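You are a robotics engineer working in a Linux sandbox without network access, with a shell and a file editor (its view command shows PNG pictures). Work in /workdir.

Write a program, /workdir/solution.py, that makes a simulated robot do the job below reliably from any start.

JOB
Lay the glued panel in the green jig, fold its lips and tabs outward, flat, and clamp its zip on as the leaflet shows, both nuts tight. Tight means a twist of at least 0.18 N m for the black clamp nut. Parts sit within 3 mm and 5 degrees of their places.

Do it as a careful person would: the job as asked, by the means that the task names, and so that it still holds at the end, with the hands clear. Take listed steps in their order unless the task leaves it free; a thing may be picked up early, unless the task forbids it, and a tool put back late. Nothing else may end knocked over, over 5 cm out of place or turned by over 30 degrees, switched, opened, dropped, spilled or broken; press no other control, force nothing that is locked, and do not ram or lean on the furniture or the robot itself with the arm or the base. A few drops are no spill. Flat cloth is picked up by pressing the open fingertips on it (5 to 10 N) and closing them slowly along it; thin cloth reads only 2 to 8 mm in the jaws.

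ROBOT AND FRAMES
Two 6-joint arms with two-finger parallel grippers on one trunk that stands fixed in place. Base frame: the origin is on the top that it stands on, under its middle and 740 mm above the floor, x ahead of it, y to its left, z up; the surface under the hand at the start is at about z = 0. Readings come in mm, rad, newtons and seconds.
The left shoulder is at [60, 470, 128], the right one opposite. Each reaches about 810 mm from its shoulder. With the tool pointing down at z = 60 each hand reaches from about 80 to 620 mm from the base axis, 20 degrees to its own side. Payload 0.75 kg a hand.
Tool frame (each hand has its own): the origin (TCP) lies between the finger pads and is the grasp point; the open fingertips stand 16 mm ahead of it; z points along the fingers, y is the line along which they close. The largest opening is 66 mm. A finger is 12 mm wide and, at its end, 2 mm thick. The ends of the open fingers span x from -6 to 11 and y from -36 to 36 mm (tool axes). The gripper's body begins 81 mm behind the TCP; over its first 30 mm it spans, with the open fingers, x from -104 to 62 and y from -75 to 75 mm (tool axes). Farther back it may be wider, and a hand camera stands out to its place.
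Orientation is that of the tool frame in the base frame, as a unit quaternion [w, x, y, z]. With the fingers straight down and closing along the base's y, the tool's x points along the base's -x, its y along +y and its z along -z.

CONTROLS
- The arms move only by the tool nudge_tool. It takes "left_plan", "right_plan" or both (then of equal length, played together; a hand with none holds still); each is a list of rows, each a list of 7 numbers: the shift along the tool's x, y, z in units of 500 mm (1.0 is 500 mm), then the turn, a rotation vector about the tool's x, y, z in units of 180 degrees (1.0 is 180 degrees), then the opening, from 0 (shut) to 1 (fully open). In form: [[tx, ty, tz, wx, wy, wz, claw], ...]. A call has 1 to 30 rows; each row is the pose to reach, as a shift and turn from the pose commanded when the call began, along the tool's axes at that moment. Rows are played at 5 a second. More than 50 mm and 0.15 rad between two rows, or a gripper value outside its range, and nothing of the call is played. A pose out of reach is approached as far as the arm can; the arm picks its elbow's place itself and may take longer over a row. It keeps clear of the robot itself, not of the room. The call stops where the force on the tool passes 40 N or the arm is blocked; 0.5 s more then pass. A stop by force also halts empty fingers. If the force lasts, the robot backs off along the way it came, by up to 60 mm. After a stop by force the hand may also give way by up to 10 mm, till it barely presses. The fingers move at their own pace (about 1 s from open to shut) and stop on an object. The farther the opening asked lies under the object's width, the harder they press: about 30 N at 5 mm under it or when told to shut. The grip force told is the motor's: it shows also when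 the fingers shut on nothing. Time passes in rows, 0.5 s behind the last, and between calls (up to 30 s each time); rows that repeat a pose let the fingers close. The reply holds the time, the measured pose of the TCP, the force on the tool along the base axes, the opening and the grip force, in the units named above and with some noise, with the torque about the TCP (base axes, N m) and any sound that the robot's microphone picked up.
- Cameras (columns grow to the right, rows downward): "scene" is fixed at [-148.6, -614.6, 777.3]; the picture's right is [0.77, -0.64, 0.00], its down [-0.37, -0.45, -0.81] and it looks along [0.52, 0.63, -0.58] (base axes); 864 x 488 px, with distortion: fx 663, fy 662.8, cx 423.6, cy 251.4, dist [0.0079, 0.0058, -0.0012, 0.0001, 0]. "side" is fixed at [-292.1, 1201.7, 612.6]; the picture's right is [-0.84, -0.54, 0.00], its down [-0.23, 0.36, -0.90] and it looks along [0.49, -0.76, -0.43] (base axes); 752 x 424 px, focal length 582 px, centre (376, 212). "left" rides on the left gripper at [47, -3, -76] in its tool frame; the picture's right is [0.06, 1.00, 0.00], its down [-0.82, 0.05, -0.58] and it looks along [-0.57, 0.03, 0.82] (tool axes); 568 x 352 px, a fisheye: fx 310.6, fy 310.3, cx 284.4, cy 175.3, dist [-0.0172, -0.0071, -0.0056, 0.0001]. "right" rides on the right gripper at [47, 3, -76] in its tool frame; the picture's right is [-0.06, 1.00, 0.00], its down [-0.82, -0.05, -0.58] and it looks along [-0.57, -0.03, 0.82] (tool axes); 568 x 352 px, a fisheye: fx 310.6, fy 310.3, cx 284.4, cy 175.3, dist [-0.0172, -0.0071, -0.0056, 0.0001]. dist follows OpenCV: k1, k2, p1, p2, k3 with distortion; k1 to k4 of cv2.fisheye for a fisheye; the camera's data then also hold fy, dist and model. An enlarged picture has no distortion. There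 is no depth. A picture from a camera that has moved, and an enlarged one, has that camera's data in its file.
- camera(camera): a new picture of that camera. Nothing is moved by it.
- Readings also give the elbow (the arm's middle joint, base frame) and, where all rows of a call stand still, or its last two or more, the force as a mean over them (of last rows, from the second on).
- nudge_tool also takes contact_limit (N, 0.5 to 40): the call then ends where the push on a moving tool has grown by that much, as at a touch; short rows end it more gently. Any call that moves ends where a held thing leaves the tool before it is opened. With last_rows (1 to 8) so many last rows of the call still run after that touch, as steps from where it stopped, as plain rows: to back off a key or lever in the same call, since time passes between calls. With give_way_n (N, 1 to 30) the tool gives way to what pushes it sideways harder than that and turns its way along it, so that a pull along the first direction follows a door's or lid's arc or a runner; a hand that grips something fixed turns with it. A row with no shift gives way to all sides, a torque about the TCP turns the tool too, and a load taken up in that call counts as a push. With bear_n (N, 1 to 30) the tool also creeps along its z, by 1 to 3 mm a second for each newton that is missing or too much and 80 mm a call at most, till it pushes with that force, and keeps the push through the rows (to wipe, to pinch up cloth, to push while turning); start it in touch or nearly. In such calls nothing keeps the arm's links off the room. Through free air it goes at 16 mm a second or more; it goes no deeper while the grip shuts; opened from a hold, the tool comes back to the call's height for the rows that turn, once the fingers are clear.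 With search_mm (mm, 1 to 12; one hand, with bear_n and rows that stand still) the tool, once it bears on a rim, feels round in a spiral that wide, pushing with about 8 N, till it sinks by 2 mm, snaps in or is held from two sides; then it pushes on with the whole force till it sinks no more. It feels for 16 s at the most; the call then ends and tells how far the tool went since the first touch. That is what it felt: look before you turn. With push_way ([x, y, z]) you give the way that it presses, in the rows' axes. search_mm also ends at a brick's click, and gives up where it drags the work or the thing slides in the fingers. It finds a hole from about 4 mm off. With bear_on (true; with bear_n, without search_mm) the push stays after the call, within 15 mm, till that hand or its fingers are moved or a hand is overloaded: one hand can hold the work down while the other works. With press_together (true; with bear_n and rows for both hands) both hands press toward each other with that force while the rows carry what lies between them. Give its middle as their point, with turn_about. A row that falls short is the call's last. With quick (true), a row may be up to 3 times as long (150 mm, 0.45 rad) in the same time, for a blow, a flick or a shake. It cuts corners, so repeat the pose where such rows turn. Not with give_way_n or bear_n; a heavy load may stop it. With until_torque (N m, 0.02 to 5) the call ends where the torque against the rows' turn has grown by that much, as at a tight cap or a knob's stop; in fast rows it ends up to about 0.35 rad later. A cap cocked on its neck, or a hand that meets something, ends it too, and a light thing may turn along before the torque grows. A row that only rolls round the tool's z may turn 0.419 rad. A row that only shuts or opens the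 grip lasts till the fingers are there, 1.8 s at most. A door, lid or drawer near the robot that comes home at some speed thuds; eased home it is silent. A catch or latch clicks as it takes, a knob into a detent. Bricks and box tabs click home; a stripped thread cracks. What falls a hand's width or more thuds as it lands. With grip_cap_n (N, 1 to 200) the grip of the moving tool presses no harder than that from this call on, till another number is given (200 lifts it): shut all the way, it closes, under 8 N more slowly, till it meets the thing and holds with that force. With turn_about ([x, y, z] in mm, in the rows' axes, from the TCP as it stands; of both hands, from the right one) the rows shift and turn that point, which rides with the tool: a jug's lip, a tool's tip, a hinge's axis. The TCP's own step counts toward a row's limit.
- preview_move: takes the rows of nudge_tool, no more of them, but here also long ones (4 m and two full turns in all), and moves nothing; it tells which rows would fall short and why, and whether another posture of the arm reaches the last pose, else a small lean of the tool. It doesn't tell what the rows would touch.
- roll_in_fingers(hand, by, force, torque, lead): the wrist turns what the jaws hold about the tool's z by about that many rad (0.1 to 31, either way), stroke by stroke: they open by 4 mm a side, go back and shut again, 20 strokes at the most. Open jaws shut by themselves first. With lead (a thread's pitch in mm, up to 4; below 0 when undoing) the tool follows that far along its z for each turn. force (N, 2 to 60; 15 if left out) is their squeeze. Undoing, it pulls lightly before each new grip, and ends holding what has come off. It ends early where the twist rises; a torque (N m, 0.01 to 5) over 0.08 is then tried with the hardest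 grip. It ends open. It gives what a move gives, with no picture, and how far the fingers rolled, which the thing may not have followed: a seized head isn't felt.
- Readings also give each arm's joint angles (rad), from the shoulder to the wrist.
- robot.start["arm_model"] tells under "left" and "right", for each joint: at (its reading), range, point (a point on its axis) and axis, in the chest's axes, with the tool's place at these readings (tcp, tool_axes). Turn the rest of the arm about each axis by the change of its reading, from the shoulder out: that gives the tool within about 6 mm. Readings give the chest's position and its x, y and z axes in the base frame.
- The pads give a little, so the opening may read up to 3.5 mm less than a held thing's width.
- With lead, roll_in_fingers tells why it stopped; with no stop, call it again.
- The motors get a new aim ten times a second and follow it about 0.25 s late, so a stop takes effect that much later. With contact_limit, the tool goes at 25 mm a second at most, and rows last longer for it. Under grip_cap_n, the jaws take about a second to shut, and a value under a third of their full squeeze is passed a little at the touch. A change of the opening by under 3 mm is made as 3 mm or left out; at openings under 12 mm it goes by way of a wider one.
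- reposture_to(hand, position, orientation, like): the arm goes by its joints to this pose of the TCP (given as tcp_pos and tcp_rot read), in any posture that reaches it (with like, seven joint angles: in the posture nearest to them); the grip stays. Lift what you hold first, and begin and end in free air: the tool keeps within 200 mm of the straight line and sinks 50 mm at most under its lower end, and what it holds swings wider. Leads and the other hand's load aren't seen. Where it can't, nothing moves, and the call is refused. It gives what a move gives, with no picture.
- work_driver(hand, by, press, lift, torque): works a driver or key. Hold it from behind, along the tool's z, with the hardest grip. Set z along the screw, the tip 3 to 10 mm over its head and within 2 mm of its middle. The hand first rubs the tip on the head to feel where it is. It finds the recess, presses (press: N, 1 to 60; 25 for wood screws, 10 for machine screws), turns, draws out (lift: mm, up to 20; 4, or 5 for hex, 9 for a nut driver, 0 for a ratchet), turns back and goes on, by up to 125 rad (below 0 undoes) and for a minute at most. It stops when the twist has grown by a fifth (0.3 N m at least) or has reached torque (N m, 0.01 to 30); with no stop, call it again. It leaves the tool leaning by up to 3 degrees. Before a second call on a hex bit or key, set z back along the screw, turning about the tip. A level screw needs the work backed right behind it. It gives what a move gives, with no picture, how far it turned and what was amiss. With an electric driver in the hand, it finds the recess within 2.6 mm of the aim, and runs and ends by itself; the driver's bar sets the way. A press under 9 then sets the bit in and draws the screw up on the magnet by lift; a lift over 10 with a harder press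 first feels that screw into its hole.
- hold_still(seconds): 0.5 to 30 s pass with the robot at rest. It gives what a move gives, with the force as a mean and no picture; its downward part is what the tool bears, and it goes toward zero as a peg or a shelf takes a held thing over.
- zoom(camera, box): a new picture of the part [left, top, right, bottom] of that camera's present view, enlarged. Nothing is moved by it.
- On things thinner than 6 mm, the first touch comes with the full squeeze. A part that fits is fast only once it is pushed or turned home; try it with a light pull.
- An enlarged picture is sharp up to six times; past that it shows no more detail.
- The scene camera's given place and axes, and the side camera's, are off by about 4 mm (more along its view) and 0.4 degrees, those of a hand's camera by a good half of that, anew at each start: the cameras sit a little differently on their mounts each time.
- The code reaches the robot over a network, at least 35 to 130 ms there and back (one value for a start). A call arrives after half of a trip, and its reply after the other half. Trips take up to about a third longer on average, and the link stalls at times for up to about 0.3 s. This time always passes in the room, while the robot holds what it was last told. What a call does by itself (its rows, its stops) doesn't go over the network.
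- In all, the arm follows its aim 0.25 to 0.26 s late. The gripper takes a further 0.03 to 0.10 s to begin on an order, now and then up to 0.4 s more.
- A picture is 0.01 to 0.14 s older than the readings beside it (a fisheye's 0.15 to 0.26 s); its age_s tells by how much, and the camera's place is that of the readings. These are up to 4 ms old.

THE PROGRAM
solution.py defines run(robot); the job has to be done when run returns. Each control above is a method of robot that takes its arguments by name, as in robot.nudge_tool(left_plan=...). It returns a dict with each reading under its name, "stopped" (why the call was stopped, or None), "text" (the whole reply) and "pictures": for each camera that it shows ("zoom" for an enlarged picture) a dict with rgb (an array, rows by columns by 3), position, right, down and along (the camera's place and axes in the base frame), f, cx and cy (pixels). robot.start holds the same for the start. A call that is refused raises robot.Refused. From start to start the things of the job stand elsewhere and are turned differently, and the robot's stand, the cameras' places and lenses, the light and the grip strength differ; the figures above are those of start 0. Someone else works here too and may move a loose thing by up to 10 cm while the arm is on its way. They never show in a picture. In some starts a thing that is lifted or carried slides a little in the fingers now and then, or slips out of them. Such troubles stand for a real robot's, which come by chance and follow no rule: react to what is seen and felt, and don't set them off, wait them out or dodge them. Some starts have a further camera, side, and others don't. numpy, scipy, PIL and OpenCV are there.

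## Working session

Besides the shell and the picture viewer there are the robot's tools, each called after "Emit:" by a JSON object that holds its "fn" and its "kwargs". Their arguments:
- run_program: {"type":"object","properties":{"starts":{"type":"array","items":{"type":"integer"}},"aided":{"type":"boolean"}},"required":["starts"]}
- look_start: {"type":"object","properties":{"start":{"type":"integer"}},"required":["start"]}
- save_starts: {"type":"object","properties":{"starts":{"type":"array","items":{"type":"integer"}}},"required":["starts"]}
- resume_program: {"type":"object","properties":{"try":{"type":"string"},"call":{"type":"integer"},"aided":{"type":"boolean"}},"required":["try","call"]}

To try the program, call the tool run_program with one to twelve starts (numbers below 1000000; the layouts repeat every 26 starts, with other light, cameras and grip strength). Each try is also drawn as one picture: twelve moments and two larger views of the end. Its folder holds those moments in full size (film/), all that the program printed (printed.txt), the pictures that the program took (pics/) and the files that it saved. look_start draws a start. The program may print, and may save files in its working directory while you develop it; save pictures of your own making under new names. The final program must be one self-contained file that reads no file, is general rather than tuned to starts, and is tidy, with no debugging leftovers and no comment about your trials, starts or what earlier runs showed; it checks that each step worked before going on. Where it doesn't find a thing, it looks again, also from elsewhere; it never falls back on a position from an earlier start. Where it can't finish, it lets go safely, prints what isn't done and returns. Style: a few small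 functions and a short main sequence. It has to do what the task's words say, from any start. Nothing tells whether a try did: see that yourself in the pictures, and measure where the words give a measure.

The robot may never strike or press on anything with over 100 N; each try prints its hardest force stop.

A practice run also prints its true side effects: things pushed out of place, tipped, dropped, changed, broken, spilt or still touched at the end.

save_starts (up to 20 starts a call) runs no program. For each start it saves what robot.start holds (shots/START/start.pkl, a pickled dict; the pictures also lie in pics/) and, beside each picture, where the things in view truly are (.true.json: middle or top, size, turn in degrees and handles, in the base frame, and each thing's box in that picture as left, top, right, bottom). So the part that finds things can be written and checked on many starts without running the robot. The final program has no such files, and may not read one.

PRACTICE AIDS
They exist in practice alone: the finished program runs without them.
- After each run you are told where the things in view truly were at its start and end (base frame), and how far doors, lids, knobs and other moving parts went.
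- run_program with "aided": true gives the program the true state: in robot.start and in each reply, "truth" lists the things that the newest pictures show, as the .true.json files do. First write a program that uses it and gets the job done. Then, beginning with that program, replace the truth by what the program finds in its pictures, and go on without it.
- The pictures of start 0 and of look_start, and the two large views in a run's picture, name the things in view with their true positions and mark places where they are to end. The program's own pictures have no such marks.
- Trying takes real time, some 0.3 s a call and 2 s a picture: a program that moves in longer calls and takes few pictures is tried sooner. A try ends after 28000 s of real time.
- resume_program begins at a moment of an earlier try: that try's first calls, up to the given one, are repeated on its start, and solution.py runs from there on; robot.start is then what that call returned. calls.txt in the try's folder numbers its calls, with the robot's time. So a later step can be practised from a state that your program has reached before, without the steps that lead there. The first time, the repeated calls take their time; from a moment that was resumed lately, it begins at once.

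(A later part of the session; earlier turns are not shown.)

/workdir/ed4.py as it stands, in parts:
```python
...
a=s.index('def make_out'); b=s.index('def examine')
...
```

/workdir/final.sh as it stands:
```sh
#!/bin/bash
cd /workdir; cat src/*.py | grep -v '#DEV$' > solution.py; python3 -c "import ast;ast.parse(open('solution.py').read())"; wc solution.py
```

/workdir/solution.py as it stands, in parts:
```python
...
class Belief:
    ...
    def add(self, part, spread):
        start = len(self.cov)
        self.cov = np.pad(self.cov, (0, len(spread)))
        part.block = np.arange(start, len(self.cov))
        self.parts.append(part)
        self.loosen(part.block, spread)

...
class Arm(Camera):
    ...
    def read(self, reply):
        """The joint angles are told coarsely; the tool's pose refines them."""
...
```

```bash
cd /workdir && ./final.sh && awk 'length>120' solution.py | head; grep -nE "note\(|show\(|truth|DEV|ROBOT|pickle|open\(|FIRST|LAST" solution.py | head; python3 -m pyflakes solution.py 2>&1 | head; python3 - <<'E'
import ast,re
src=open('/workdir/solution.py').read()
t=ast.parse(src)
names=set()
for n in ast.walk(t):
    if isinstance(n,(ast.FunctionDef,ast.ClassDef)): names.add(n.name)
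for n in t.body:
    if isinstance(n,ast.Assign):
        for x in ast.walk(n.targets[0]):
            if isinstance(x,ast.Name): names.add(x.id)
for n in sorted(names):
    if len(re.findall(r'\b'+n+r'\b',src))<2: print('unused',n)
attrs={}
for n in ast.walk(t):
    if isinstance(n,ast.Attribute):
        attrs.setdefault(n.attr,set()).add(type(n.ctx).__name__)
print([a for a,c in attrs.items() if c=={'Store'}])
# unused locals / args
for f in ast.walk(t):
    if isinstance(f,ast.FunctionDef):
        st={x.id for x in ast.walk(f) if isinstance(x,ast.Name) and isinstance(x.ctx,ast.Store)}|{a.arg for a in f.args.args}
        ld={x.id for x in ast.walk(f) if isinstance(x,ast.Name) and isinstance(x.ctx,ast.Load)}
        u=st-ld-{'_','self'}
        if u: print(f.name,u)
print(sorted([(f.end_lineno-f.lineno+1,f.name) for f in ast.walk(t) if isinstance(f,ast.FunctionDef)])[-8:])
E
grep -n "self.reply" solution.py; cp solution.py bak/final_086.py; mkdir -p bak/src_086 && cp src/*.py bak/src_086/
```

```text
 1464  8718 68960 solution.py
python3.13: No module named pyflakes
unused run
[]
eye {'picture'}
[(21, 'locate'), (21, 'match_edges'), (23, 'pick'), (24, 'place'), (25, 'examine'), (27, 'find_edges'), (28, 'candidates'), (28, 'fit')]
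589:        self.reply = reply
690:        fell_short = 'out of reach' in self.reply['text']
691:        if self.reply['stopped'] or fell_short:
695:        return not self.reply['stopped']
727:            raise Failed(f'the {self.name} hand was stopped: {self.reply["stopped"]}')
738:            if self.reply['stopped'] or (aim - done > slack and done - before < 1.8):
```

View /workdir/runs/085_start292/film.png

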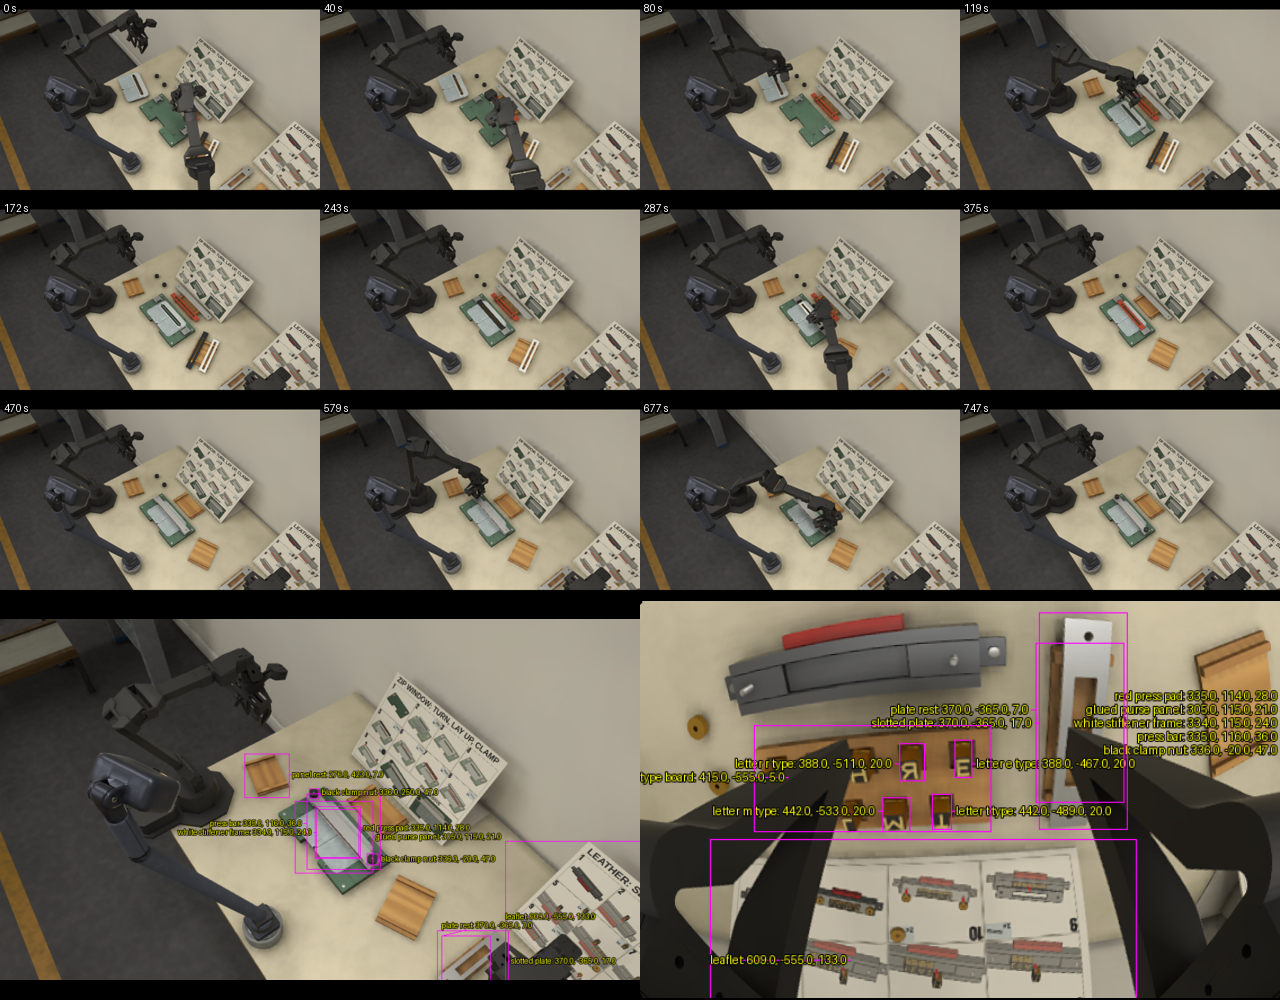

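Emit:
{"fn": "run_program", "kwargs": {"starts": [1000,1001,1002,1003,1004,1005,1006,1007,1008,1009,1010,1011], "aided": false}}

```text
start 1000: the program ran to its end; ended at 764 s after 449 calls; force stops 0; side effects: none; picture: runs/086_start1000/film.png
truly, at the start (base frame, mm): glued purse panel middle [262.0, 402.0, 15.0], turned -81.0 degrees; black zip middle [270.0, -143.0, 17.0], turned -25.0 degrees; white stiffener frame middle [241.0, -202.0, 15.0], turned -25.0 degrees; red press pad middle [431.0, 112.0, 17.0], turned -89.0 degrees; press bar middle [495.0, 114.0, 18.0], turned -89.0 degrees; black clamp nut middle [432.0, 309.0, 8.0], turned -48.0 degrees; black clamp nut middle [522.0, 421.0, 8.0], turned 77.0 degrees; letter e type middle [388.0, -467.0, 20.0], turned -90.0 degrees; letter r type middle [388.0, -511.0, 20.0], turned 90.0 degrees; letter t type middle [442.0, -489.0, 20.0], turned -90.0 degrees; letter m type middle [442.0, -533.0, 20.0], turned -90.0 degrees; type board middle [415.0, -555.0, 5.0], turned -90.0 degrees; slotted plate middle [370.0, -365.0, 17.0], turned 0.0 degrees; upper window lip middle [298.0, 407.0, 19.0], turned to 68.0 degrees (shut 0.0, open 110.0); plate rest middle [370.0, -365.0, 7.0], turned -90.0 degrees; lower window lip middle [285.0, 405.0, 19.0], turned to 68.0 degrees (shut 0.0, open 110.0)
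truly, at the end (base frame, mm): glued purse panel middle [305.0, 115.0, 21.0], turned -90.0 degrees; black zip middle [336.0, 115.0, 25.0], turned -90.0 degrees; white stiffener frame middle [335.0, 115.0, 24.0], turned -90.0 degrees; red press pad middle [335.0, 115.0, 28.0], turned -90.0 degrees; press bar middle [336.0, 114.0, 36.0], turned -90.0 degrees; black clamp nut middle [335.0, -20.0, 47.0], turned -60.0 degrees; black clamp nut middle [335.0, 250.0, 47.0], turned 74.0 degrees; letter e type middle [388.0, -467.0, 20.0], turned -90.0 degrees; panel rest middle [262.0, 402.0, 7.0], turned -81.0 degrees; letter r type middle [388.0, -511.0, 20.0], turned 90.0 degrees; slotted plate middle [370.0, -365.0, 17.0], turned 0.0 degrees; plate rest middle [370.0, -365.0, 7.0], turned -90.0 degrees; letter t type middle [442.0, -489.0, 20.0], turned -90.0 degrees; letter m type middle [442.0, -533.0, 20.0], turned -90.0 degrees; type board middle [415.0, -555.0, 5.0], turned -90.0 degrees; leaflet middle [609.0, -555.0, 133.0], turned -90.0 degrees
truly, parts that move: upper window lip turns from 0 (shut) to 110 (open) degrees: 68 at the start, -0 to 68 on the way, -0 at the end; lower window lip turns from 0 (shut) to 110 (open) degrees: 68 at the start, -0 to 68 on the way, -0 at the end; second end tab turns from 0 (shut) to 110 (open) degrees: 68 at the start, -0 to 68 on the way, -0 at the end; first end tab turns from 0 (shut) to 110 (open) degrees: 68 at the start, -0 to 68 on the way, -0 at the end
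The zip is clamped and both nuts are tight.

start 1001: the program ran to its end; ended at 829 s after 462 calls; force stops 0; side effects: none; picture: runs/086_start1001/film.png
truly, at the start (base frame, mm): glued purse panel middle [262.0, 396.0, 15.0], turned -81.0 degrees; black zip middle [360.0, -141.0, 17.0], turned -4.0 degrees; white stiffener frame middle [355.0, -207.0, 15.0], turned -4.0 degrees; red press pad middle [436.0, 108.0, 17.0], turned -91.0 degrees; press bar middle [500.0, 107.0, 18.0], turned -91.0 degrees; black clamp nut middle [382.0, 466.0, 8.0], turned -14.0 degrees; black clamp nut middle [451.0, 340.0, 8.0], turned 118.0 degrees; second end tab middle [306.0, 315.0, 18.0], turned to 68.0 degrees (shut 0.0, open 110.0); zip rest middle [358.0, -174.0, 7.0], turned -94.0 degrees; upper window lip middle [299.0, 401.0, 19.0], turned to 68.0 degrees (shut 0.0, open 110.0); lower window lip middle [286.0, 399.0, 19.0], turned to 68.0 degrees (shut 0.0, open 110.0); panel rest middle [262.0, 396.0, 7.0], turned -81.0 degrees; bar rest middle [468.0, 107.0, 7.0], turned -91.0 degrees; first end tab middle [279.0, 485.0, 18.0], turned to 68.0 degrees (shut 0.0, open 110.0); leaflet middle [638.0, 122.0, 133.0], turned -88.0 degrees; slotted plate middle [370.0, -365.0, 17.0], turned 0.0 degrees
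truly, at the end (base frame, mm): glued purse panel middle [304.0, 115.0, 21.0], turned -90.0 degrees; black zip middle [336.0, 115.0, 25.0], turned -90.0 degrees; white stiffener frame middle [336.0, 115.0, 24.0], turned -90.0 degrees; red press pad middle [336.0, 114.0, 28.0], turned -90.0 degrees; press bar middle [335.0, 114.0, 36.0], turned -90.0 degrees; black clamp nut middle [335.0, -20.0, 47.0], turned -106.0 degrees; black clamp nut middle [336.0, 250.0, 47.0], turned 71.0 degrees; letter e type middle [388.0, -467.0, 20.0], turned -90.0 degrees; letter r type middle [388.0, -511.0, 20.0], turned 90.0 degrees; panel rest middle [262.0, 396.0, 7.0], turned -81.0 degrees; slotted plate middle [370.0, -365.0, 17.0], turned 0.0 degrees; plate rest middle [370.0, -365.0, 7.0], turned -90.0 degrees; letter t type middle [442.0, -489.0, 20.0], turned -90.0 degrees; letter m type middle [442.0, -533.0, 20.0], turned -90.0 degrees; type board middle [415.0, -555.0, 5.0], turned -90.0 degrees; leaflet middle [609.0, -555.0, 133.0], turned -90.0 degrees
truly, parts that move: second end tab turns from 0 (shut) to 110 (open) degrees: 68 at the start, -0 to 68 on the way, -0 at the end; upper window lip turns from 0 (shut) to 110 (open) degrees: 68 at the start, -0 to 68 on the way, -0 at the end; lower window lip turns from 0 (shut) to 110 (open) degrees: 68 at the start, -0 to 68 on the way, -0 at the end; first end tab turns from 0 (shut) to 110 (open) degrees: 68 at the start, -0 to 68 on the way, -0 at the end
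The zip is clamped and both nuts are tight.

start 1002: the program ran to its end; ended at 763 s after 416 calls; force stops 0; side effects: none; picture: runs/086_start1002/film.png
truly, at the start (base frame, mm): glued purse panel middle [236.0, 408.0, 15.0], turned -91.0 degrees; black zip middle [239.0, -131.0, 17.0], turned 7.0 degrees; white stiffener frame middle [247.0, -196.0, 15.0], turned 7.0 degrees; red press pad middle [430.0, 137.0, 17.0], turned -94.0 degrees; press bar middle [494.0, 132.0, 18.0], turned -94.0 degrees; black clamp nut middle [542.0, 424.0, 8.0], turned -76.0 degrees; black clamp nut middle [481.0, 444.0, 8.0], turned 104.0 degrees; letter e type middle [388.0, -467.0, 20.0], turned -90.0 degrees; letter r type middle [388.0, -511.0, 20.0], turned 90.0 degrees; letter t type middle [442.0, -489.0, 20.0], turned -90.0 degrees; letter m type middle [442.0, -533.0, 20.0], turned -90.0 degrees; slotted plate middle [370.0, -365.0, 17.0], turned 0.0 degrees; type board middle [415.0, -555.0, 5.0], turned -90.0 degrees; plate rest middle [370.0, -365.0, 7.0], turned -90.0 degrees; leaflet middle [609.0, -555.0, 133.0], turned -90.0 degrees; upper window lip middle [273.0, 407.0, 19.0], turned to 68.0 degrees (shut 0.0, open 110.0)
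truly, at the end (base frame, mm): glued purse panel middle [305.0, 114.0, 21.0], turned -91.0 degrees; black zip middle [336.0, 114.0, 25.0], turned -90.0 degrees; white stiffener frame middle [336.0, 115.0, 24.0], turned 90.0 degrees; red press pad middle [336.0, 114.0, 28.0], turned -90.0 degrees; press bar middle [336.0, 115.0, 36.0], turned -90.0 degrees; black clamp nut middle [335.0, 250.0, 47.0], turned 83.0 degrees; black clamp nut middle [335.0, -20.0, 47.0], turned 71.0 degrees; letter e type middle [388.0, -467.0, 20.0], turned -90.0 degrees; letter r type middle [388.0, -511.0, 20.0], turned 90.0 degrees; panel rest middle [236.0, 408.0, 7.0], turned -91.0 degrees; slotted plate middle [370.0, -365.0, 17.0], turned 0.0 degrees; plate rest middle [370.0, -365.0, 7.0], turned -90.0 degrees; letter t type middle [442.0, -489.0, 20.0], turned -90.0 degrees; letter m type middle [442.0, -533.0, 20.0], turned -90.0 degrees; type board middle [415.0, -555.0, 5.0], turned -90.0 degrees; leaflet middle [609.0, -555.0, 133.0], turned -90.0 degrees
truly, parts that move: upper window lip turns from 0 (shut) to 110 (open) degrees: 68 at the start, -0 to 68 on the way, -0 at the end; lower window lip turns from 0 (shut) to 110 (open) degrees: 68 at the start, -0 to 68 on the way, -0 at the end; first end tab turns from 0 (shut) to 110 (open) degrees: 68 at the start, -0 to 68 on the way, -0 at the end; second end tab turns from 0 (shut) to 110 (open) degrees: 68 at the start, -0 to 68 on the way, -0 at the end
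The zip is clamped and both nuts are tight.

start 1003: the program ran to its end; ended at 816 s after 458 calls; force stops 0; side effects: none; picture: runs/086_start1003/film.png
truly, at the start (base frame, mm): glued purse panel middle [287.0, 427.0, 15.0], turned -84.0 degrees; black zip middle [263.0, -145.0, 17.0], turned 10.0 degrees; white stiffener frame middle [275.0, -210.0, 15.0], turned 10.0 degrees; red press pad middle [429.0, 95.0, 17.0], turned -88.0 degrees; press bar middle [493.0, 98.0, 18.0], turned -88.0 degrees; black clamp nut middle [403.0, 345.0, 8.0], turned -91.0 degrees; black clamp nut middle [568.0, 457.0, 8.0], turned 107.0 degrees; letter e type middle [388.0, -467.0, 20.0], turned -90.0 degrees; letter r type middle [388.0, -511.0, 20.0], turned 90.0 degrees; letter t type middle [442.0, -489.0, 20.0], turned -90.0 degrees; letter m type middle [442.0, -533.0, 20.0], turned -90.0 degrees; slotted plate middle [370.0, -365.0, 17.0], turned 0.0 degrees; type board middle [415.0, -555.0, 5.0], turned -90.0 degrees; plate rest middle [370.0, -365.0, 7.0], turned -90.0 degrees; leaflet middle [609.0, -555.0, 133.0], turned -90.0 degrees; upper window lip middle [324.0, 431.0, 19.0], turned to 68.0 degrees (shut 0.0, open 110.0)
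truly, at the end (base frame, mm): glued purse panel middle [305.0, 114.0, 21.0], turned -90.0 degrees; black zip middle [336.0, 116.0, 25.0], turned -90.0 degrees; white stiffener frame middle [335.0, 114.0, 24.0], turned 90.0 degrees; red press pad middle [335.0, 115.0, 28.0], turned -90.0 degrees; press bar middle [336.0, 114.0, 36.0], turned -90.0 degrees; black clamp nut middle [335.0, -20.0, 47.0], turned 131.0 degrees; black clamp nut middle [335.0, 250.0, 47.0], turned -50.0 degrees; panel rest middle [287.0, 427.0, 7.0], turned -84.0 degrees; letter e type middle [388.0, -467.0, 20.0], turned -90.0 degrees; letter r type middle [388.0, -511.0, 20.0], turned 90.0 degrees; slotted plate middle [370.0, -365.0, 17.0], turned 0.0 degrees; plate rest middle [370.0, -365.0, 7.0], turned -90.0 degrees; letter t type middle [442.0, -489.0, 20.0], turned -90.0 degrees; letter m type middle [442.0, -533.0, 20.0], turned -90.0 degrees; type board middle [415.0, -555.0, 5.0], turned -90.0 degrees; leaflet middle [609.0, -555.0, 133.0], turned -90.0 degrees
truly, parts that move: upper window lip turns from 0 (shut) to 110 (open) degrees: 68 at the start, -0 to 68 on the way, -0 at the end; lower window lip turns from 0 (shut) to 110 (open) degrees: 68 at the start, -0 to 68 on the way, -0 at the end; first end tab turns from 0 (shut) to 110 (open) degrees: 68 at the start, -0 to 68 on the way, -0 at the end; second end tab turns from 0 (shut) to 110 (open) degrees: 68 at the start, -0 to 68 on the way, -0 at the end
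The zip is clamped and both nuts are tight.

start 1004: the program ran to its end; ended at 782 s after 436 calls; force stops 0; side effects: none; picture: runs/086_start1004/film.png
truly, at the start (base frame, mm): glued purse panel middle [328.0, 406.0, 15.0], turned -87.0 degrees; black zip middle [345.0, -126.0, 17.0], turned -16.0 degrees; white stiffener frame middle [326.0, -189.0, 15.0], turned -16.0 degrees; red press pad middle [426.0, 97.0, 17.0], turned -89.0 degrees; press bar middle [490.0, 98.0, 18.0], turned -89.0 degrees; black clamp nut middle [489.0, 318.0, 8.0], turned -174.0 degrees; black clamp nut middle [468.0, 396.0, 8.0], turned 141.0 degrees; zip rest middle [335.0, -157.0, 7.0], turned -106.0 degrees; bar rest middle [458.0, 98.0, 7.0], turned -89.0 degrees; lower window lip middle [352.0, 407.0, 19.0], turned to 68.0 degrees (shut 0.0, open 110.0); upper window lip middle [365.0, 408.0, 19.0], turned to 68.0 degrees (shut 0.0, open 110.0); panel rest middle [328.0, 406.0, 7.0], turned -87.0 degrees; leaflet middle [632.0, 79.0, 133.0], turned -89.0 degrees; first end tab middle [354.0, 494.0, 18.0], turned to 68.0 degrees (shut 0.0, open 110.0); slotted plate middle [370.0, -365.0, 17.0], turned 0.0 degrees; plate rest middle [370.0, -365.0, 7.0], turned -90.0 degrees
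truly, at the end (base frame, mm): glued purse panel middle [305.0, 114.0, 21.0], turned -90.0 degrees; black zip middle [335.0, 115.0, 25.0], turned -90.0 degrees; white stiffener frame middle [335.0, 116.0, 24.0], turned -90.0 degrees; red press pad middle [336.0, 115.0, 28.0], turned -90.0 degrees; press bar middle [336.0, 115.0, 36.0], turned -90.0 degrees; black clamp nut middle [335.0, 250.0, 47.0], turned -105.0 degrees; black clamp nut middle [336.0, -20.0, 47.0], turned -127.0 degrees; letter e type middle [388.0, -467.0, 20.0], turned -90.0 degrees; letter r type middle [388.0, -511.0, 20.0], turned 90.0 degrees; panel rest middle [328.0, 406.0, 7.0], turned -87.0 degrees; slotted plate middle [370.0, -365.0, 17.0], turned 0.0 degrees; plate rest middle [370.0, -365.0, 7.0], turned -90.0 degrees; letter t type middle [442.0, -489.0, 20.0], turned -90.0 degrees; letter m type middle [442.0, -533.0, 20.0], turned -90.0 degrees; type board middle [415.0, -555.0, 5.0], turned -90.0 degrees; leaflet middle [609.0, -555.0, 133.0], turned -90.0 degrees
truly, parts that move: lower window lip turns from 0 (shut) to 110 (open) degrees: 68 at the start, -0 to 68 on the way, -0 at the end; upper window lip turns from 0 (shut) to 110 (open) degrees: 68 at the start, -0 to 68 on the way, -0 at the end; first end tab turns from 0 (shut) to 110 (open) degrees: 68 at the start, -0 to 68 on the way, -0 at the end; second end tab turns from 0 (shut) to 110 (open) degrees: 68 at the start, -0 to 68 on the way, -0 at the end
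The zip is clamped and both nuts are tight.

start 1005: the program ran to its end; ended at 724 s after 410 calls; force stops 0; side effects: none; picture: runs/086_start1005/film.png
truly, at the start (base frame, mm): glued purse panel middle [251.0, 453.0, 15.0], turned -88.0 degrees; black zip middle [413.0, -71.0, 17.0], turned -13.0 degrees; white stiffener frame middle [398.0, -136.0, 15.0], turned -13.0 degrees; red press pad middle [438.0, 165.0, 17.0], turned -90.0 degrees; press bar middle [502.0, 165.0, 18.0], turned -90.0 degrees; black clamp nut middle [430.0, 356.0, 8.0], turned -73.0 degrees; black clamp nut middle [382.0, 415.0, 8.0], turned -16.0 degrees; letter r type middle [388.0, -461.0, 20.0], turned 90.0 degrees; letter m type middle [442.0, -483.0, 20.0], turned -90.0 degrees; letter e type middle [388.0, -417.0, 20.0], turned -90.0 degrees; letter t type middle [442.0, -439.0, 20.0], turned -90.0 degrees; type board middle [415.0, -505.0, 5.0], turned -90.0 degrees; leaflet middle [609.0, -505.0, 133.0], turned -90.0 degrees; slotted plate middle [370.0, -315.0, 17.0], turned 0.0 degrees; plate rest middle [370.0, -315.0, 7.0], turned -90.0 degrees; upper window lip middle [288.0, 454.0, 19.0], turned to 68.0 degrees (shut 0.0, open 110.0)
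truly, at the end (base frame, mm): glued purse panel middle [304.0, 165.0, 21.0], turned -90.0 degrees; black zip middle [335.0, 165.0, 25.0], turned -90.0 degrees; white stiffener frame middle [335.0, 166.0, 24.0], turned -90.0 degrees; red press pad middle [336.0, 164.0, 28.0], turned -90.0 degrees; press bar middle [336.0, 164.0, 36.0], turned -90.0 degrees; black clamp nut middle [335.0, 30.0, 47.0], turned -149.0 degrees; black clamp nut middle [335.0, 300.0, 47.0], turned -60.0 degrees; panel rest middle [251.0, 453.0, 7.0], turned -88.0 degrees; letter r type middle [388.0, -461.0, 20.0], turned 90.0 degrees; letter e type middle [388.0, -417.0, 20.0], turned -90.0 degrees; type board middle [415.0, -505.0, 5.0], turned -90.0 degrees; letter m type middle [442.0, -483.0, 20.0], turned -90.0 degrees; letter t type middle [442.0, -439.0, 20.0], turned -90.0 degrees; slotted plate middle [370.0, -315.0, 17.0], turned 0.0 degrees; plate rest middle [370.0, -315.0, 7.0], turned -90.0 degrees; leaflet middle [609.0, -505.0, 133.0], turned -90.0 degrees
truly, parts that move: upper window lip turns from 0 (shut) to 110 (open) degrees: 68 at the start, -0 to 68 on the way, -0 at the end; lower window lip turns from 0 (shut) to 110 (open) degrees: 68 at the start, -0 to 68 on the way, -0 at the end; second end tab turns from 0 (shut) to 110 (open) degrees: 68 at the start, -0 to 68 on the way, -0 at the end; first end tab turns from 0 (shut) to 110 (open) degrees: 68 at the start, -0 to 68 on the way, -0 at the end
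The zip is clamped and both nuts are tight.

start 1006: the program ran to its end; ended at 786 s after 453 calls; force stops 0; side effects: none; picture: runs/086_start1006/film.png
truly, at the start (base frame, mm): glued purse panel middle [343.0, 412.0, 15.0], turned -91.0 degrees; black zip middle [360.0, -105.0, 17.0], turned -3.0 degrees; white stiffener frame middle [357.0, -170.0, 15.0], turned -3.0 degrees; red press pad middle [433.0, 105.0, 17.0], turned -87.0 degrees; press bar middle [497.0, 109.0, 18.0], turned -87.0 degrees; black clamp nut middle [462.0, 460.0, 8.0], turned -143.0 degrees; black clamp nut middle [513.0, 479.0, 8.0], turned 178.0 degrees; letter e type middle [388.0, -467.0, 20.0], turned -90.0 degrees; letter r type middle [388.0, -511.0, 20.0], turned 90.0 degrees; letter t type middle [442.0, -489.0, 20.0], turned -90.0 degrees; letter m type middle [442.0, -533.0, 20.0], turned -90.0 degrees; slotted plate middle [370.0, -365.0, 17.0], turned 0.0 degrees; type board middle [415.0, -555.0, 5.0], turned -90.0 degrees; plate rest middle [370.0, -365.0, 7.0], turned -90.0 degrees; leaflet middle [609.0, -555.0, 133.0], turned -90.0 degrees; lower window lip middle [367.0, 412.0, 19.0], turned to 68.0 degrees (shut 0.0, open 110.0)
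truly, at the end (base frame, mm): glued purse panel middle [304.0, 114.0, 21.0], turned -90.0 degrees; black zip middle [336.0, 114.0, 25.0], turned -90.0 degrees; white stiffener frame middle [336.0, 116.0, 24.0], turned -90.0 degrees; red press pad middle [336.0, 114.0, 28.0], turned -90.0 degrees; press bar middle [335.0, 114.0, 36.0], turned -90.0 degrees; black clamp nut middle [336.0, -20.0, 47.0], turned 89.0 degrees; black clamp nut middle [335.0, 250.0, 47.0], turned 109.0 degrees; letter e type middle [388.0, -467.0, 20.0], turned -90.0 degrees; panel rest middle [343.0, 412.0, 7.0], turned -91.0 degrees; letter r type middle [388.0, -511.0, 20.0], turned 90.0 degrees; slotted plate middle [370.0, -365.0, 17.0], turned 0.0 degrees; plate rest middle [370.0, -365.0, 7.0], turned -90.0 degrees; letter t type middle [442.0, -489.0, 20.0], turned -90.0 degrees; letter m type middle [442.0, -533.0, 20.0], turned -90.0 degrees; type board middle [415.0, -555.0, 5.0], turned -90.0 degrees; leaflet middle [609.0, -555.0, 133.0], turned -90.0 degrees
truly, parts that move: lower window lip turns from 0 (shut) to 110 (open) degrees: 68 at the start, -0 to 68 on the way, -0 at the end; upper window lip turns from 0 (shut) to 110 (open) degrees: 68 at the start, -0 to 68 on the way, -0 at the end; second end tab turns from 0 (shut) to 110 (open) degrees: 68 at the start, -0 to 68 on the way, 0 at the end; first end tab turns from 0 (shut) to 110 (open) degrees: 68 at the start, -0 to 68 on the way, -0 at the end
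The zip is clamped and both nuts are tight.

start 1007: the program ran to its end; ended at 816 s after 473 calls; force stops 0; side effects: none; picture: runs/086_start1007/film.png
truly, at the start (base frame, mm): glued purse panel middle [324.0, 404.0, 15.0], turned -88.0 degrees; black zip middle [260.0, -108.0, 17.0], turned -29.0 degrees; white stiffener frame middle [228.0, -166.0, 15.0], turned -29.0 degrees; red press pad middle [426.0, 148.0, 17.0], turned -92.0 degrees; press bar middle [490.0, 145.0, 18.0], turned -92.0 degrees; black clamp nut middle [556.0, 441.0, 8.0], turned 142.0 degrees; black clamp nut middle [494.0, 395.0, 8.0], turned -96.0 degrees; letter e type middle [388.0, -467.0, 20.0], turned -90.0 degrees; letter r type middle [388.0, -511.0, 20.0], turned 90.0 degrees; letter t type middle [442.0, -489.0, 20.0], turned -90.0 degrees; letter m type middle [442.0, -533.0, 20.0], turned -90.0 degrees; slotted plate middle [370.0, -365.0, 17.0], turned 0.0 degrees; type board middle [415.0, -555.0, 5.0], turned -90.0 degrees; plate rest middle [370.0, -365.0, 7.0], turned -90.0 degrees; leaflet middle [609.0, -555.0, 133.0], turned -90.0 degrees; lower window lip middle [348.0, 405.0, 19.0], turned to 68.0 degrees (shut 0.0, open 110.0)
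truly, at the end (base frame, mm): glued purse panel middle [304.0, 115.0, 21.0], turned -90.0 degrees; black zip middle [335.0, 115.0, 25.0], turned -90.0 degrees; white stiffener frame middle [335.0, 115.0, 24.0], turned -90.0 degrees; red press pad middle [335.0, 114.0, 28.0], turned -90.0 degrees; press bar middle [335.0, 115.0, 36.0], turned -90.0 degrees; black clamp nut middle [335.0, 250.0, 47.0], turned -63.0 degrees; black clamp nut middle [336.0, -20.0, 47.0], turned 99.0 degrees; panel rest middle [324.0, 404.0, 7.0], turned -88.0 degrees; letter e type middle [388.0, -467.0, 20.0], turned -90.0 degrees; letter r type middle [388.0, -511.0, 20.0], turned 90.0 degrees; slotted plate middle [370.0, -365.0, 17.0], turned 0.0 degrees; plate rest middle [370.0, -365.0, 7.0], turned -90.0 degrees; letter t type middle [442.0, -489.0, 20.0], turned -90.0 degrees; letter m type middle [442.0, -533.0, 20.0], turned -90.0 degrees; type board middle [415.0, -555.0, 5.0], turned -90.0 degrees; leaflet middle [609.0, -555.0, 133.0], turned -90.0 degrees
truly, parts that move: lower window lip turns from 0 (shut) to 110 (open) degrees: 68 at the start, -0 to 68 on the way, -0 at the end; upper window lip turns from 0 (shut) to 110 (open) degrees: 68 at the start, -0 to 68 on the way, -0 at the end; second end tab turns from 0 (shut) to 110 (open) degrees: 68 at the start, -0 to 68 on the way, 0 at the end; first end tab turns from 0 (shut) to 110 (open) degrees: 68 at the start, -0 to 68 on the way, -0 at the end
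The zip is clamped and both nuts are tight.

start 1008: the program ran to its end; ended at 767 s after 447 calls; force stops 0; side effects: none; picture: runs/086_start1008/film.png
truly, at the start (base frame, mm): glued purse panel middle [266.0, 437.0, 15.0], turned -89.0 degrees; black zip middle [271.0, -137.0, 17.0], turned 11.0 degrees; white stiffener frame middle [284.0, -202.0, 15.0], turned 11.0 degrees; red press pad middle [383.0, 146.0, 17.0], turned -87.0 degrees; press bar middle [447.0, 150.0, 18.0], turned -87.0 degrees; black clamp nut middle [91.0, 247.0, 8.0], turned -175.0 degrees; black clamp nut middle [366.0, 428.0, 8.0], turned 2.0 degrees; letter t type middle [392.0, -489.0, 20.0], turned -90.0 degrees; letter e type middle [338.0, -467.0, 20.0], turned -90.0 degrees; letter m type middle [392.0, -533.0, 20.0], turned -90.0 degrees; letter r type middle [338.0, -511.0, 20.0], turned 90.0 degrees; leaflet middle [559.0, -555.0, 133.0], turned -90.0 degrees; type board middle [365.0, -555.0, 5.0], turned -90.0 degrees; slotted plate middle [320.0, -365.0, 17.0], turned 0.0 degrees; plate rest middle [320.0, -365.0, 7.0], turned -90.0 degrees; lower window lip middle [290.0, 437.0, 19.0], turned to 68.0 degrees (shut 0.0, open 110.0)
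truly, at the end (base frame, mm): glued purse panel middle [255.0, 115.0, 21.0], turned -90.0 degrees; black zip middle [285.0, 115.0, 25.0], turned -90.0 degrees; white stiffener frame middle [285.0, 115.0, 24.0], turned 90.0 degrees; red press pad middle [286.0, 114.0, 28.0], turned -90.0 degrees; press bar middle [286.0, 114.0, 36.0], turned -90.0 degrees; black clamp nut middle [285.0, 250.0, 47.0], turned -159.0 degrees; black clamp nut middle [285.0, -20.0, 47.0], turned -120.0 degrees; letter e type middle [338.0, -467.0, 20.0], turned -90.0 degrees; letter r type middle [338.0, -511.0, 20.0], turned 90.0 degrees; panel rest middle [266.0, 437.0, 7.0], turned -89.0 degrees; letter t type middle [392.0, -489.0, 20.0], turned -90.0 degrees; letter m type middle [392.0, -533.0, 20.0], turned -90.0 degrees; slotted plate middle [320.0, -365.0, 17.0], turned 0.0 degrees; type board middle [365.0, -555.0, 5.0], turned -90.0 degrees; plate rest middle [320.0, -365.0, 7.0], turned -90.0 degrees; leaflet middle [559.0, -555.0, 133.0], turned -90.0 degrees
truly, parts that move: lower window lip turns from 0 (shut) to 110 (open) degrees: 68 at the start, -0 to 68 on the way, -0 at the end; upper window lip turns from 0 (shut) to 110 (open) degrees: 68 at the start, -0 to 68 on the way, -0 at the end; second end tab turns from 0 (shut) to 110 (open) degrees: 68 at the start, -0 to 68 on the way, -0 at the end; first end tab turns from 0 (shut) to 110 (open) degrees: 68 at the start, -0 to 68 on the way, -0 at the end
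The zip is clamped and both nuts are tight.

start 1009: the program ran to its end; ended at 769 s after 446 calls; force stops 0; side effects: none; picture: runs/086_start1009/film.png
truly, at the start (base frame, mm): glued purse panel middle [235.0, 428.0, 15.0], turned -94.0 degrees; black zip middle [225.0, -82.0, 17.0], turned -28.0 degrees; white stiffener frame middle [194.0, -140.0, 15.0], turned -28.0 degrees; red press pad middle [432.0, 100.0, 17.0], turned -86.0 degrees; press bar middle [496.0, 104.0, 18.0], turned -86.0 degrees; black clamp nut middle [352.0, 445.0, 8.0], turned -101.0 degrees; black clamp nut middle [399.0, 392.0, 8.0], turned 64.0 degrees; letter e type middle [388.0, -467.0, 20.0], turned -90.0 degrees; letter r type middle [388.0, -511.0, 20.0], turned 90.0 degrees; letter t type middle [442.0, -489.0, 20.0], turned -90.0 degrees; letter m type middle [442.0, -533.0, 20.0], turned -90.0 degrees; slotted plate middle [370.0, -365.0, 17.0], turned 0.0 degrees; type board middle [415.0, -555.0, 5.0], turned -90.0 degrees; plate rest middle [370.0, -365.0, 7.0], turned -90.0 degrees; leaflet middle [609.0, -555.0, 133.0], turned -90.0 degrees; upper window lip middle [272.0, 425.0, 19.0], turned to 68.0 degrees (shut 0.0, open 110.0)
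truly, at the end (base frame, mm): glued purse panel middle [306.0, 115.0, 21.0], turned -90.0 degrees; black zip middle [336.0, 115.0, 25.0], turned -90.0 degrees; white stiffener frame middle [336.0, 117.0, 24.0], turned -90.0 degrees; red press pad middle [336.0, 115.0, 28.0], turned -90.0 degrees; press bar middle [335.0, 115.0, 36.0], turned -90.0 degrees; black clamp nut middle [336.0, 250.0, 47.0], turned -171.0 degrees; black clamp nut middle [336.0, -20.0, 47.0], turned -40.0 degrees; letter e type middle [388.0, -467.0, 20.0], turned -90.0 degrees; letter r type middle [388.0, -511.0, 20.0], turned 90.0 degrees; panel rest middle [235.0, 428.0, 7.0], turned -94.0 degrees; slotted plate middle [370.0, -365.0, 17.0], turned 0.0 degrees; letter t type middle [442.0, -489.0, 20.0], turned -90.0 degrees; plate rest middle [370.0, -365.0, 7.0], turned -90.0 degrees; letter m type middle [442.0, -533.0, 20.0], turned -90.0 degrees; type board middle [415.0, -555.0, 5.0], turned -90.0 degrees; leaflet middle [609.0, -555.0, 133.0], turned -90.0 degrees
truly, parts that move: upper window lip turns from 0 (shut) to 110 (open) degrees: 68 at the start, -0 to 68 on the way, -0 at the end; lower window lip turns from 0 (shut) to 110 (open) degrees: 68 at the start, -0 to 68 on the way, -0 at the end; first end tab turns from 0 (shut) to 110 (open) degrees: 68 at the start, -0 to 68 on the way, -0 at the end; second end tab turns from 0 (shut) to 110 (open) degrees: 68 at the start, -0 to 68 on the way, 0 at the end
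The zip is clamped and both nuts are tight.

start 1010: the program ran to its end; ended at 752 s after 432 calls; force stops 0; side effects: none; picture: runs/086_start1010/film.png
truly, at the start (base frame, mm): glued purse panel middle [307.0, 434.0, 15.0], turned -92.0 degrees; black zip middle [258.0, -135.0, 17.0], turned 10.0 degrees; white stiffener frame middle [270.0, -200.0, 15.0], turned 10.0 degrees; red press pad middle [438.0, 115.0, 17.0], turned -90.0 degrees; press bar middle [502.0, 115.0, 18.0], turned -90.0 degrees; black clamp nut middle [430.0, 349.0, 8.0], turned 100.0 degrees; black clamp nut middle [456.0, 439.0, 8.0], turned -106.0 degrees; letter e type middle [388.0, -467.0, 20.0], turned -90.0 degrees; letter r type middle [388.0, -511.0, 20.0], turned 90.0 degrees; letter t type middle [442.0, -489.0, 20.0], turned -90.0 degrees; letter m type middle [442.0, -533.0, 20.0], turned -90.0 degrees; slotted plate middle [370.0, -365.0, 17.0], turned 0.0 degrees; type board middle [415.0, -555.0, 5.0], turned -90.0 degrees; upper window lip middle [344.0, 433.0, 19.0], turned to 68.0 degrees (shut 0.0, open 110.0); lower window lip middle [331.0, 433.0, 19.0], turned to 68.0 degrees (shut 0.0, open 110.0); plate rest middle [370.0, -365.0, 7.0], turned -90.0 degrees
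truly, at the end (base frame, mm): glued purse panel middle [306.0, 114.0, 21.0], turned -90.0 degrees; black zip middle [336.0, 114.0, 25.0], turned -90.0 degrees; white stiffener frame middle [336.0, 115.0, 24.0], turned 90.0 degrees; red press pad middle [336.0, 114.0, 28.0], turned -90.0 degrees; press bar middle [335.0, 116.0, 36.0], turned -90.0 degrees; black clamp nut middle [336.0, -20.0, 47.0], turned 7.0 degrees; black clamp nut middle [336.0, 250.0, 47.0], turned -177.0 degrees; panel rest middle [307.0, 434.0, 7.0], turned -92.0 degrees; letter e type middle [388.0, -467.0, 20.0], turned -90.0 degrees; letter r type middle [388.0, -511.0, 20.0], turned 90.0 degrees; slotted plate middle [370.0, -365.0, 17.0], turned 0.0 degrees; plate rest middle [370.0, -365.0, 7.0], turned -90.0 degrees; letter t type middle [442.0, -489.0, 20.0], turned -90.0 degrees; letter m type middle [442.0, -533.0, 20.0], turned -90.0 degrees; type board middle [415.0, -555.0, 5.0], turned -90.0 degrees; leaflet middle [609.0, -555.0, 133.0], turned -90.0 degrees
truly, parts that move: upper window lip turns from 0 (shut) to 110 (open) degrees: 68 at the start, -0 to 68 on the way, -0 at the end; lower window lip turns from 0 (shut) to 110 (open) degrees: 68 at the start, -0 to 68 on the way, -0 at the end; second end tab turns from 0 (shut) to 110 (open) degrees: 68 at the start, -0 to 68 on the way, -0 at the end; first end tab turns from 0 (shut) to 110 (open) degrees: 68 at the start, -0 to 68 on the way, -0 at the end
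The zip is clamped and both nuts are tight.

start 1011: the program ran to its end; ended at 736 s after 396 calls; force stops 0; side effects: none; picture: runs/086_start1011/film.png
truly, at the start (base frame, mm): glued purse panel middle [279.0, 397.0, 15.0], turned -87.0 degrees; black zip middle [340.0, -147.0, 17.0], turned -6.0 degrees; white stiffener frame middle [334.0, -213.0, 15.0], turned -6.0 degrees; red press pad middle [431.0, 114.0, 17.0], turned -91.0 degrees; press bar middle [495.0, 113.0, 18.0], turned -91.0 degrees; black clamp nut middle [391.0, 398.0, 8.0], turned 103.0 degrees; black clamp nut middle [416.0, 465.0, 8.0], turned -5.0 degrees; upper window lip middle [316.0, 399.0, 19.0], turned to 68.0 degrees (shut 0.0, open 110.0); first end tab middle [304.0, 484.0, 18.0], turned to 68.0 degrees (shut 0.0, open 110.0); lower window lip middle [303.0, 398.0, 19.0], turned to 68.0 degrees (shut 0.0, open 110.0); panel rest middle [279.0, 397.0, 7.0], turned -87.0 degrees; zip rest middle [337.0, -180.0, 7.0], turned -96.0 degrees; second end tab middle [314.0, 313.0, 18.0], turned to 68.0 degrees (shut 0.0, open 110.0); bar rest middle [463.0, 114.0, 7.0], turned -91.0 degrees; leaflet middle [630.0, 96.0, 133.0], turned -89.0 degrees; slotted plate middle [370.0, -365.0, 17.0], turned 0.0 degrees
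truly, at the end (base frame, mm): glued purse panel middle [305.0, 115.0, 21.0], turned -90.0 degrees; black zip middle [336.0, 114.0, 25.0], turned -90.0 degrees; white stiffener frame middle [336.0, 116.0, 24.0], turned -90.0 degrees; red press pad middle [336.0, 115.0, 28.0], turned -90.0 degrees; press bar middle [335.0, 116.0, 36.0], turned -90.0 degrees; black clamp nut middle [336.0, -20.0, 47.0], turned 24.0 degrees; black clamp nut middle [335.0, 250.0, 47.0], turned -135.0 degrees; letter e type middle [388.0, -467.0, 20.0], turned -90.0 degrees; letter r type middle [388.0, -511.0, 20.0], turned 90.0 degrees; panel rest middle [279.0, 397.0, 7.0], turned -87.0 degrees; slotted plate middle [370.0, -365.0, 17.0], turned 0.0 degrees; plate rest middle [370.0, -365.0, 7.0], turned -90.0 degrees; letter t type middle [442.0, -489.0, 20.0], turned -90.0 degrees; letter m type middle [442.0, -533.0, 20.0], turned -90.0 degrees; type board middle [415.0, -555.0, 5.0], turned -90.0 degrees; leaflet middle [609.0, -555.0, 133.0], turned -90.0 degrees
truly, parts that move: upper window lip turns from 0 (shut) to 110 (open) degrees: 68 at the start, -0 to 68 on the way, -0 at the end; first end tab turns from 0 (shut) to 110 (open) degrees: 68 at the start, -0 to 68 on the way, -0 at the end; lower window lip turns from 0 (shut) to 110 (open) degrees: 68 at the start, -0 to 68 on the way, -0 at the end; second end tab turns from 0 (shut) to 110 (open) degrees: 68 at the start, -0 to 68 on the way, -0 at the end
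The zip is clamped and both nuts are tight.
```

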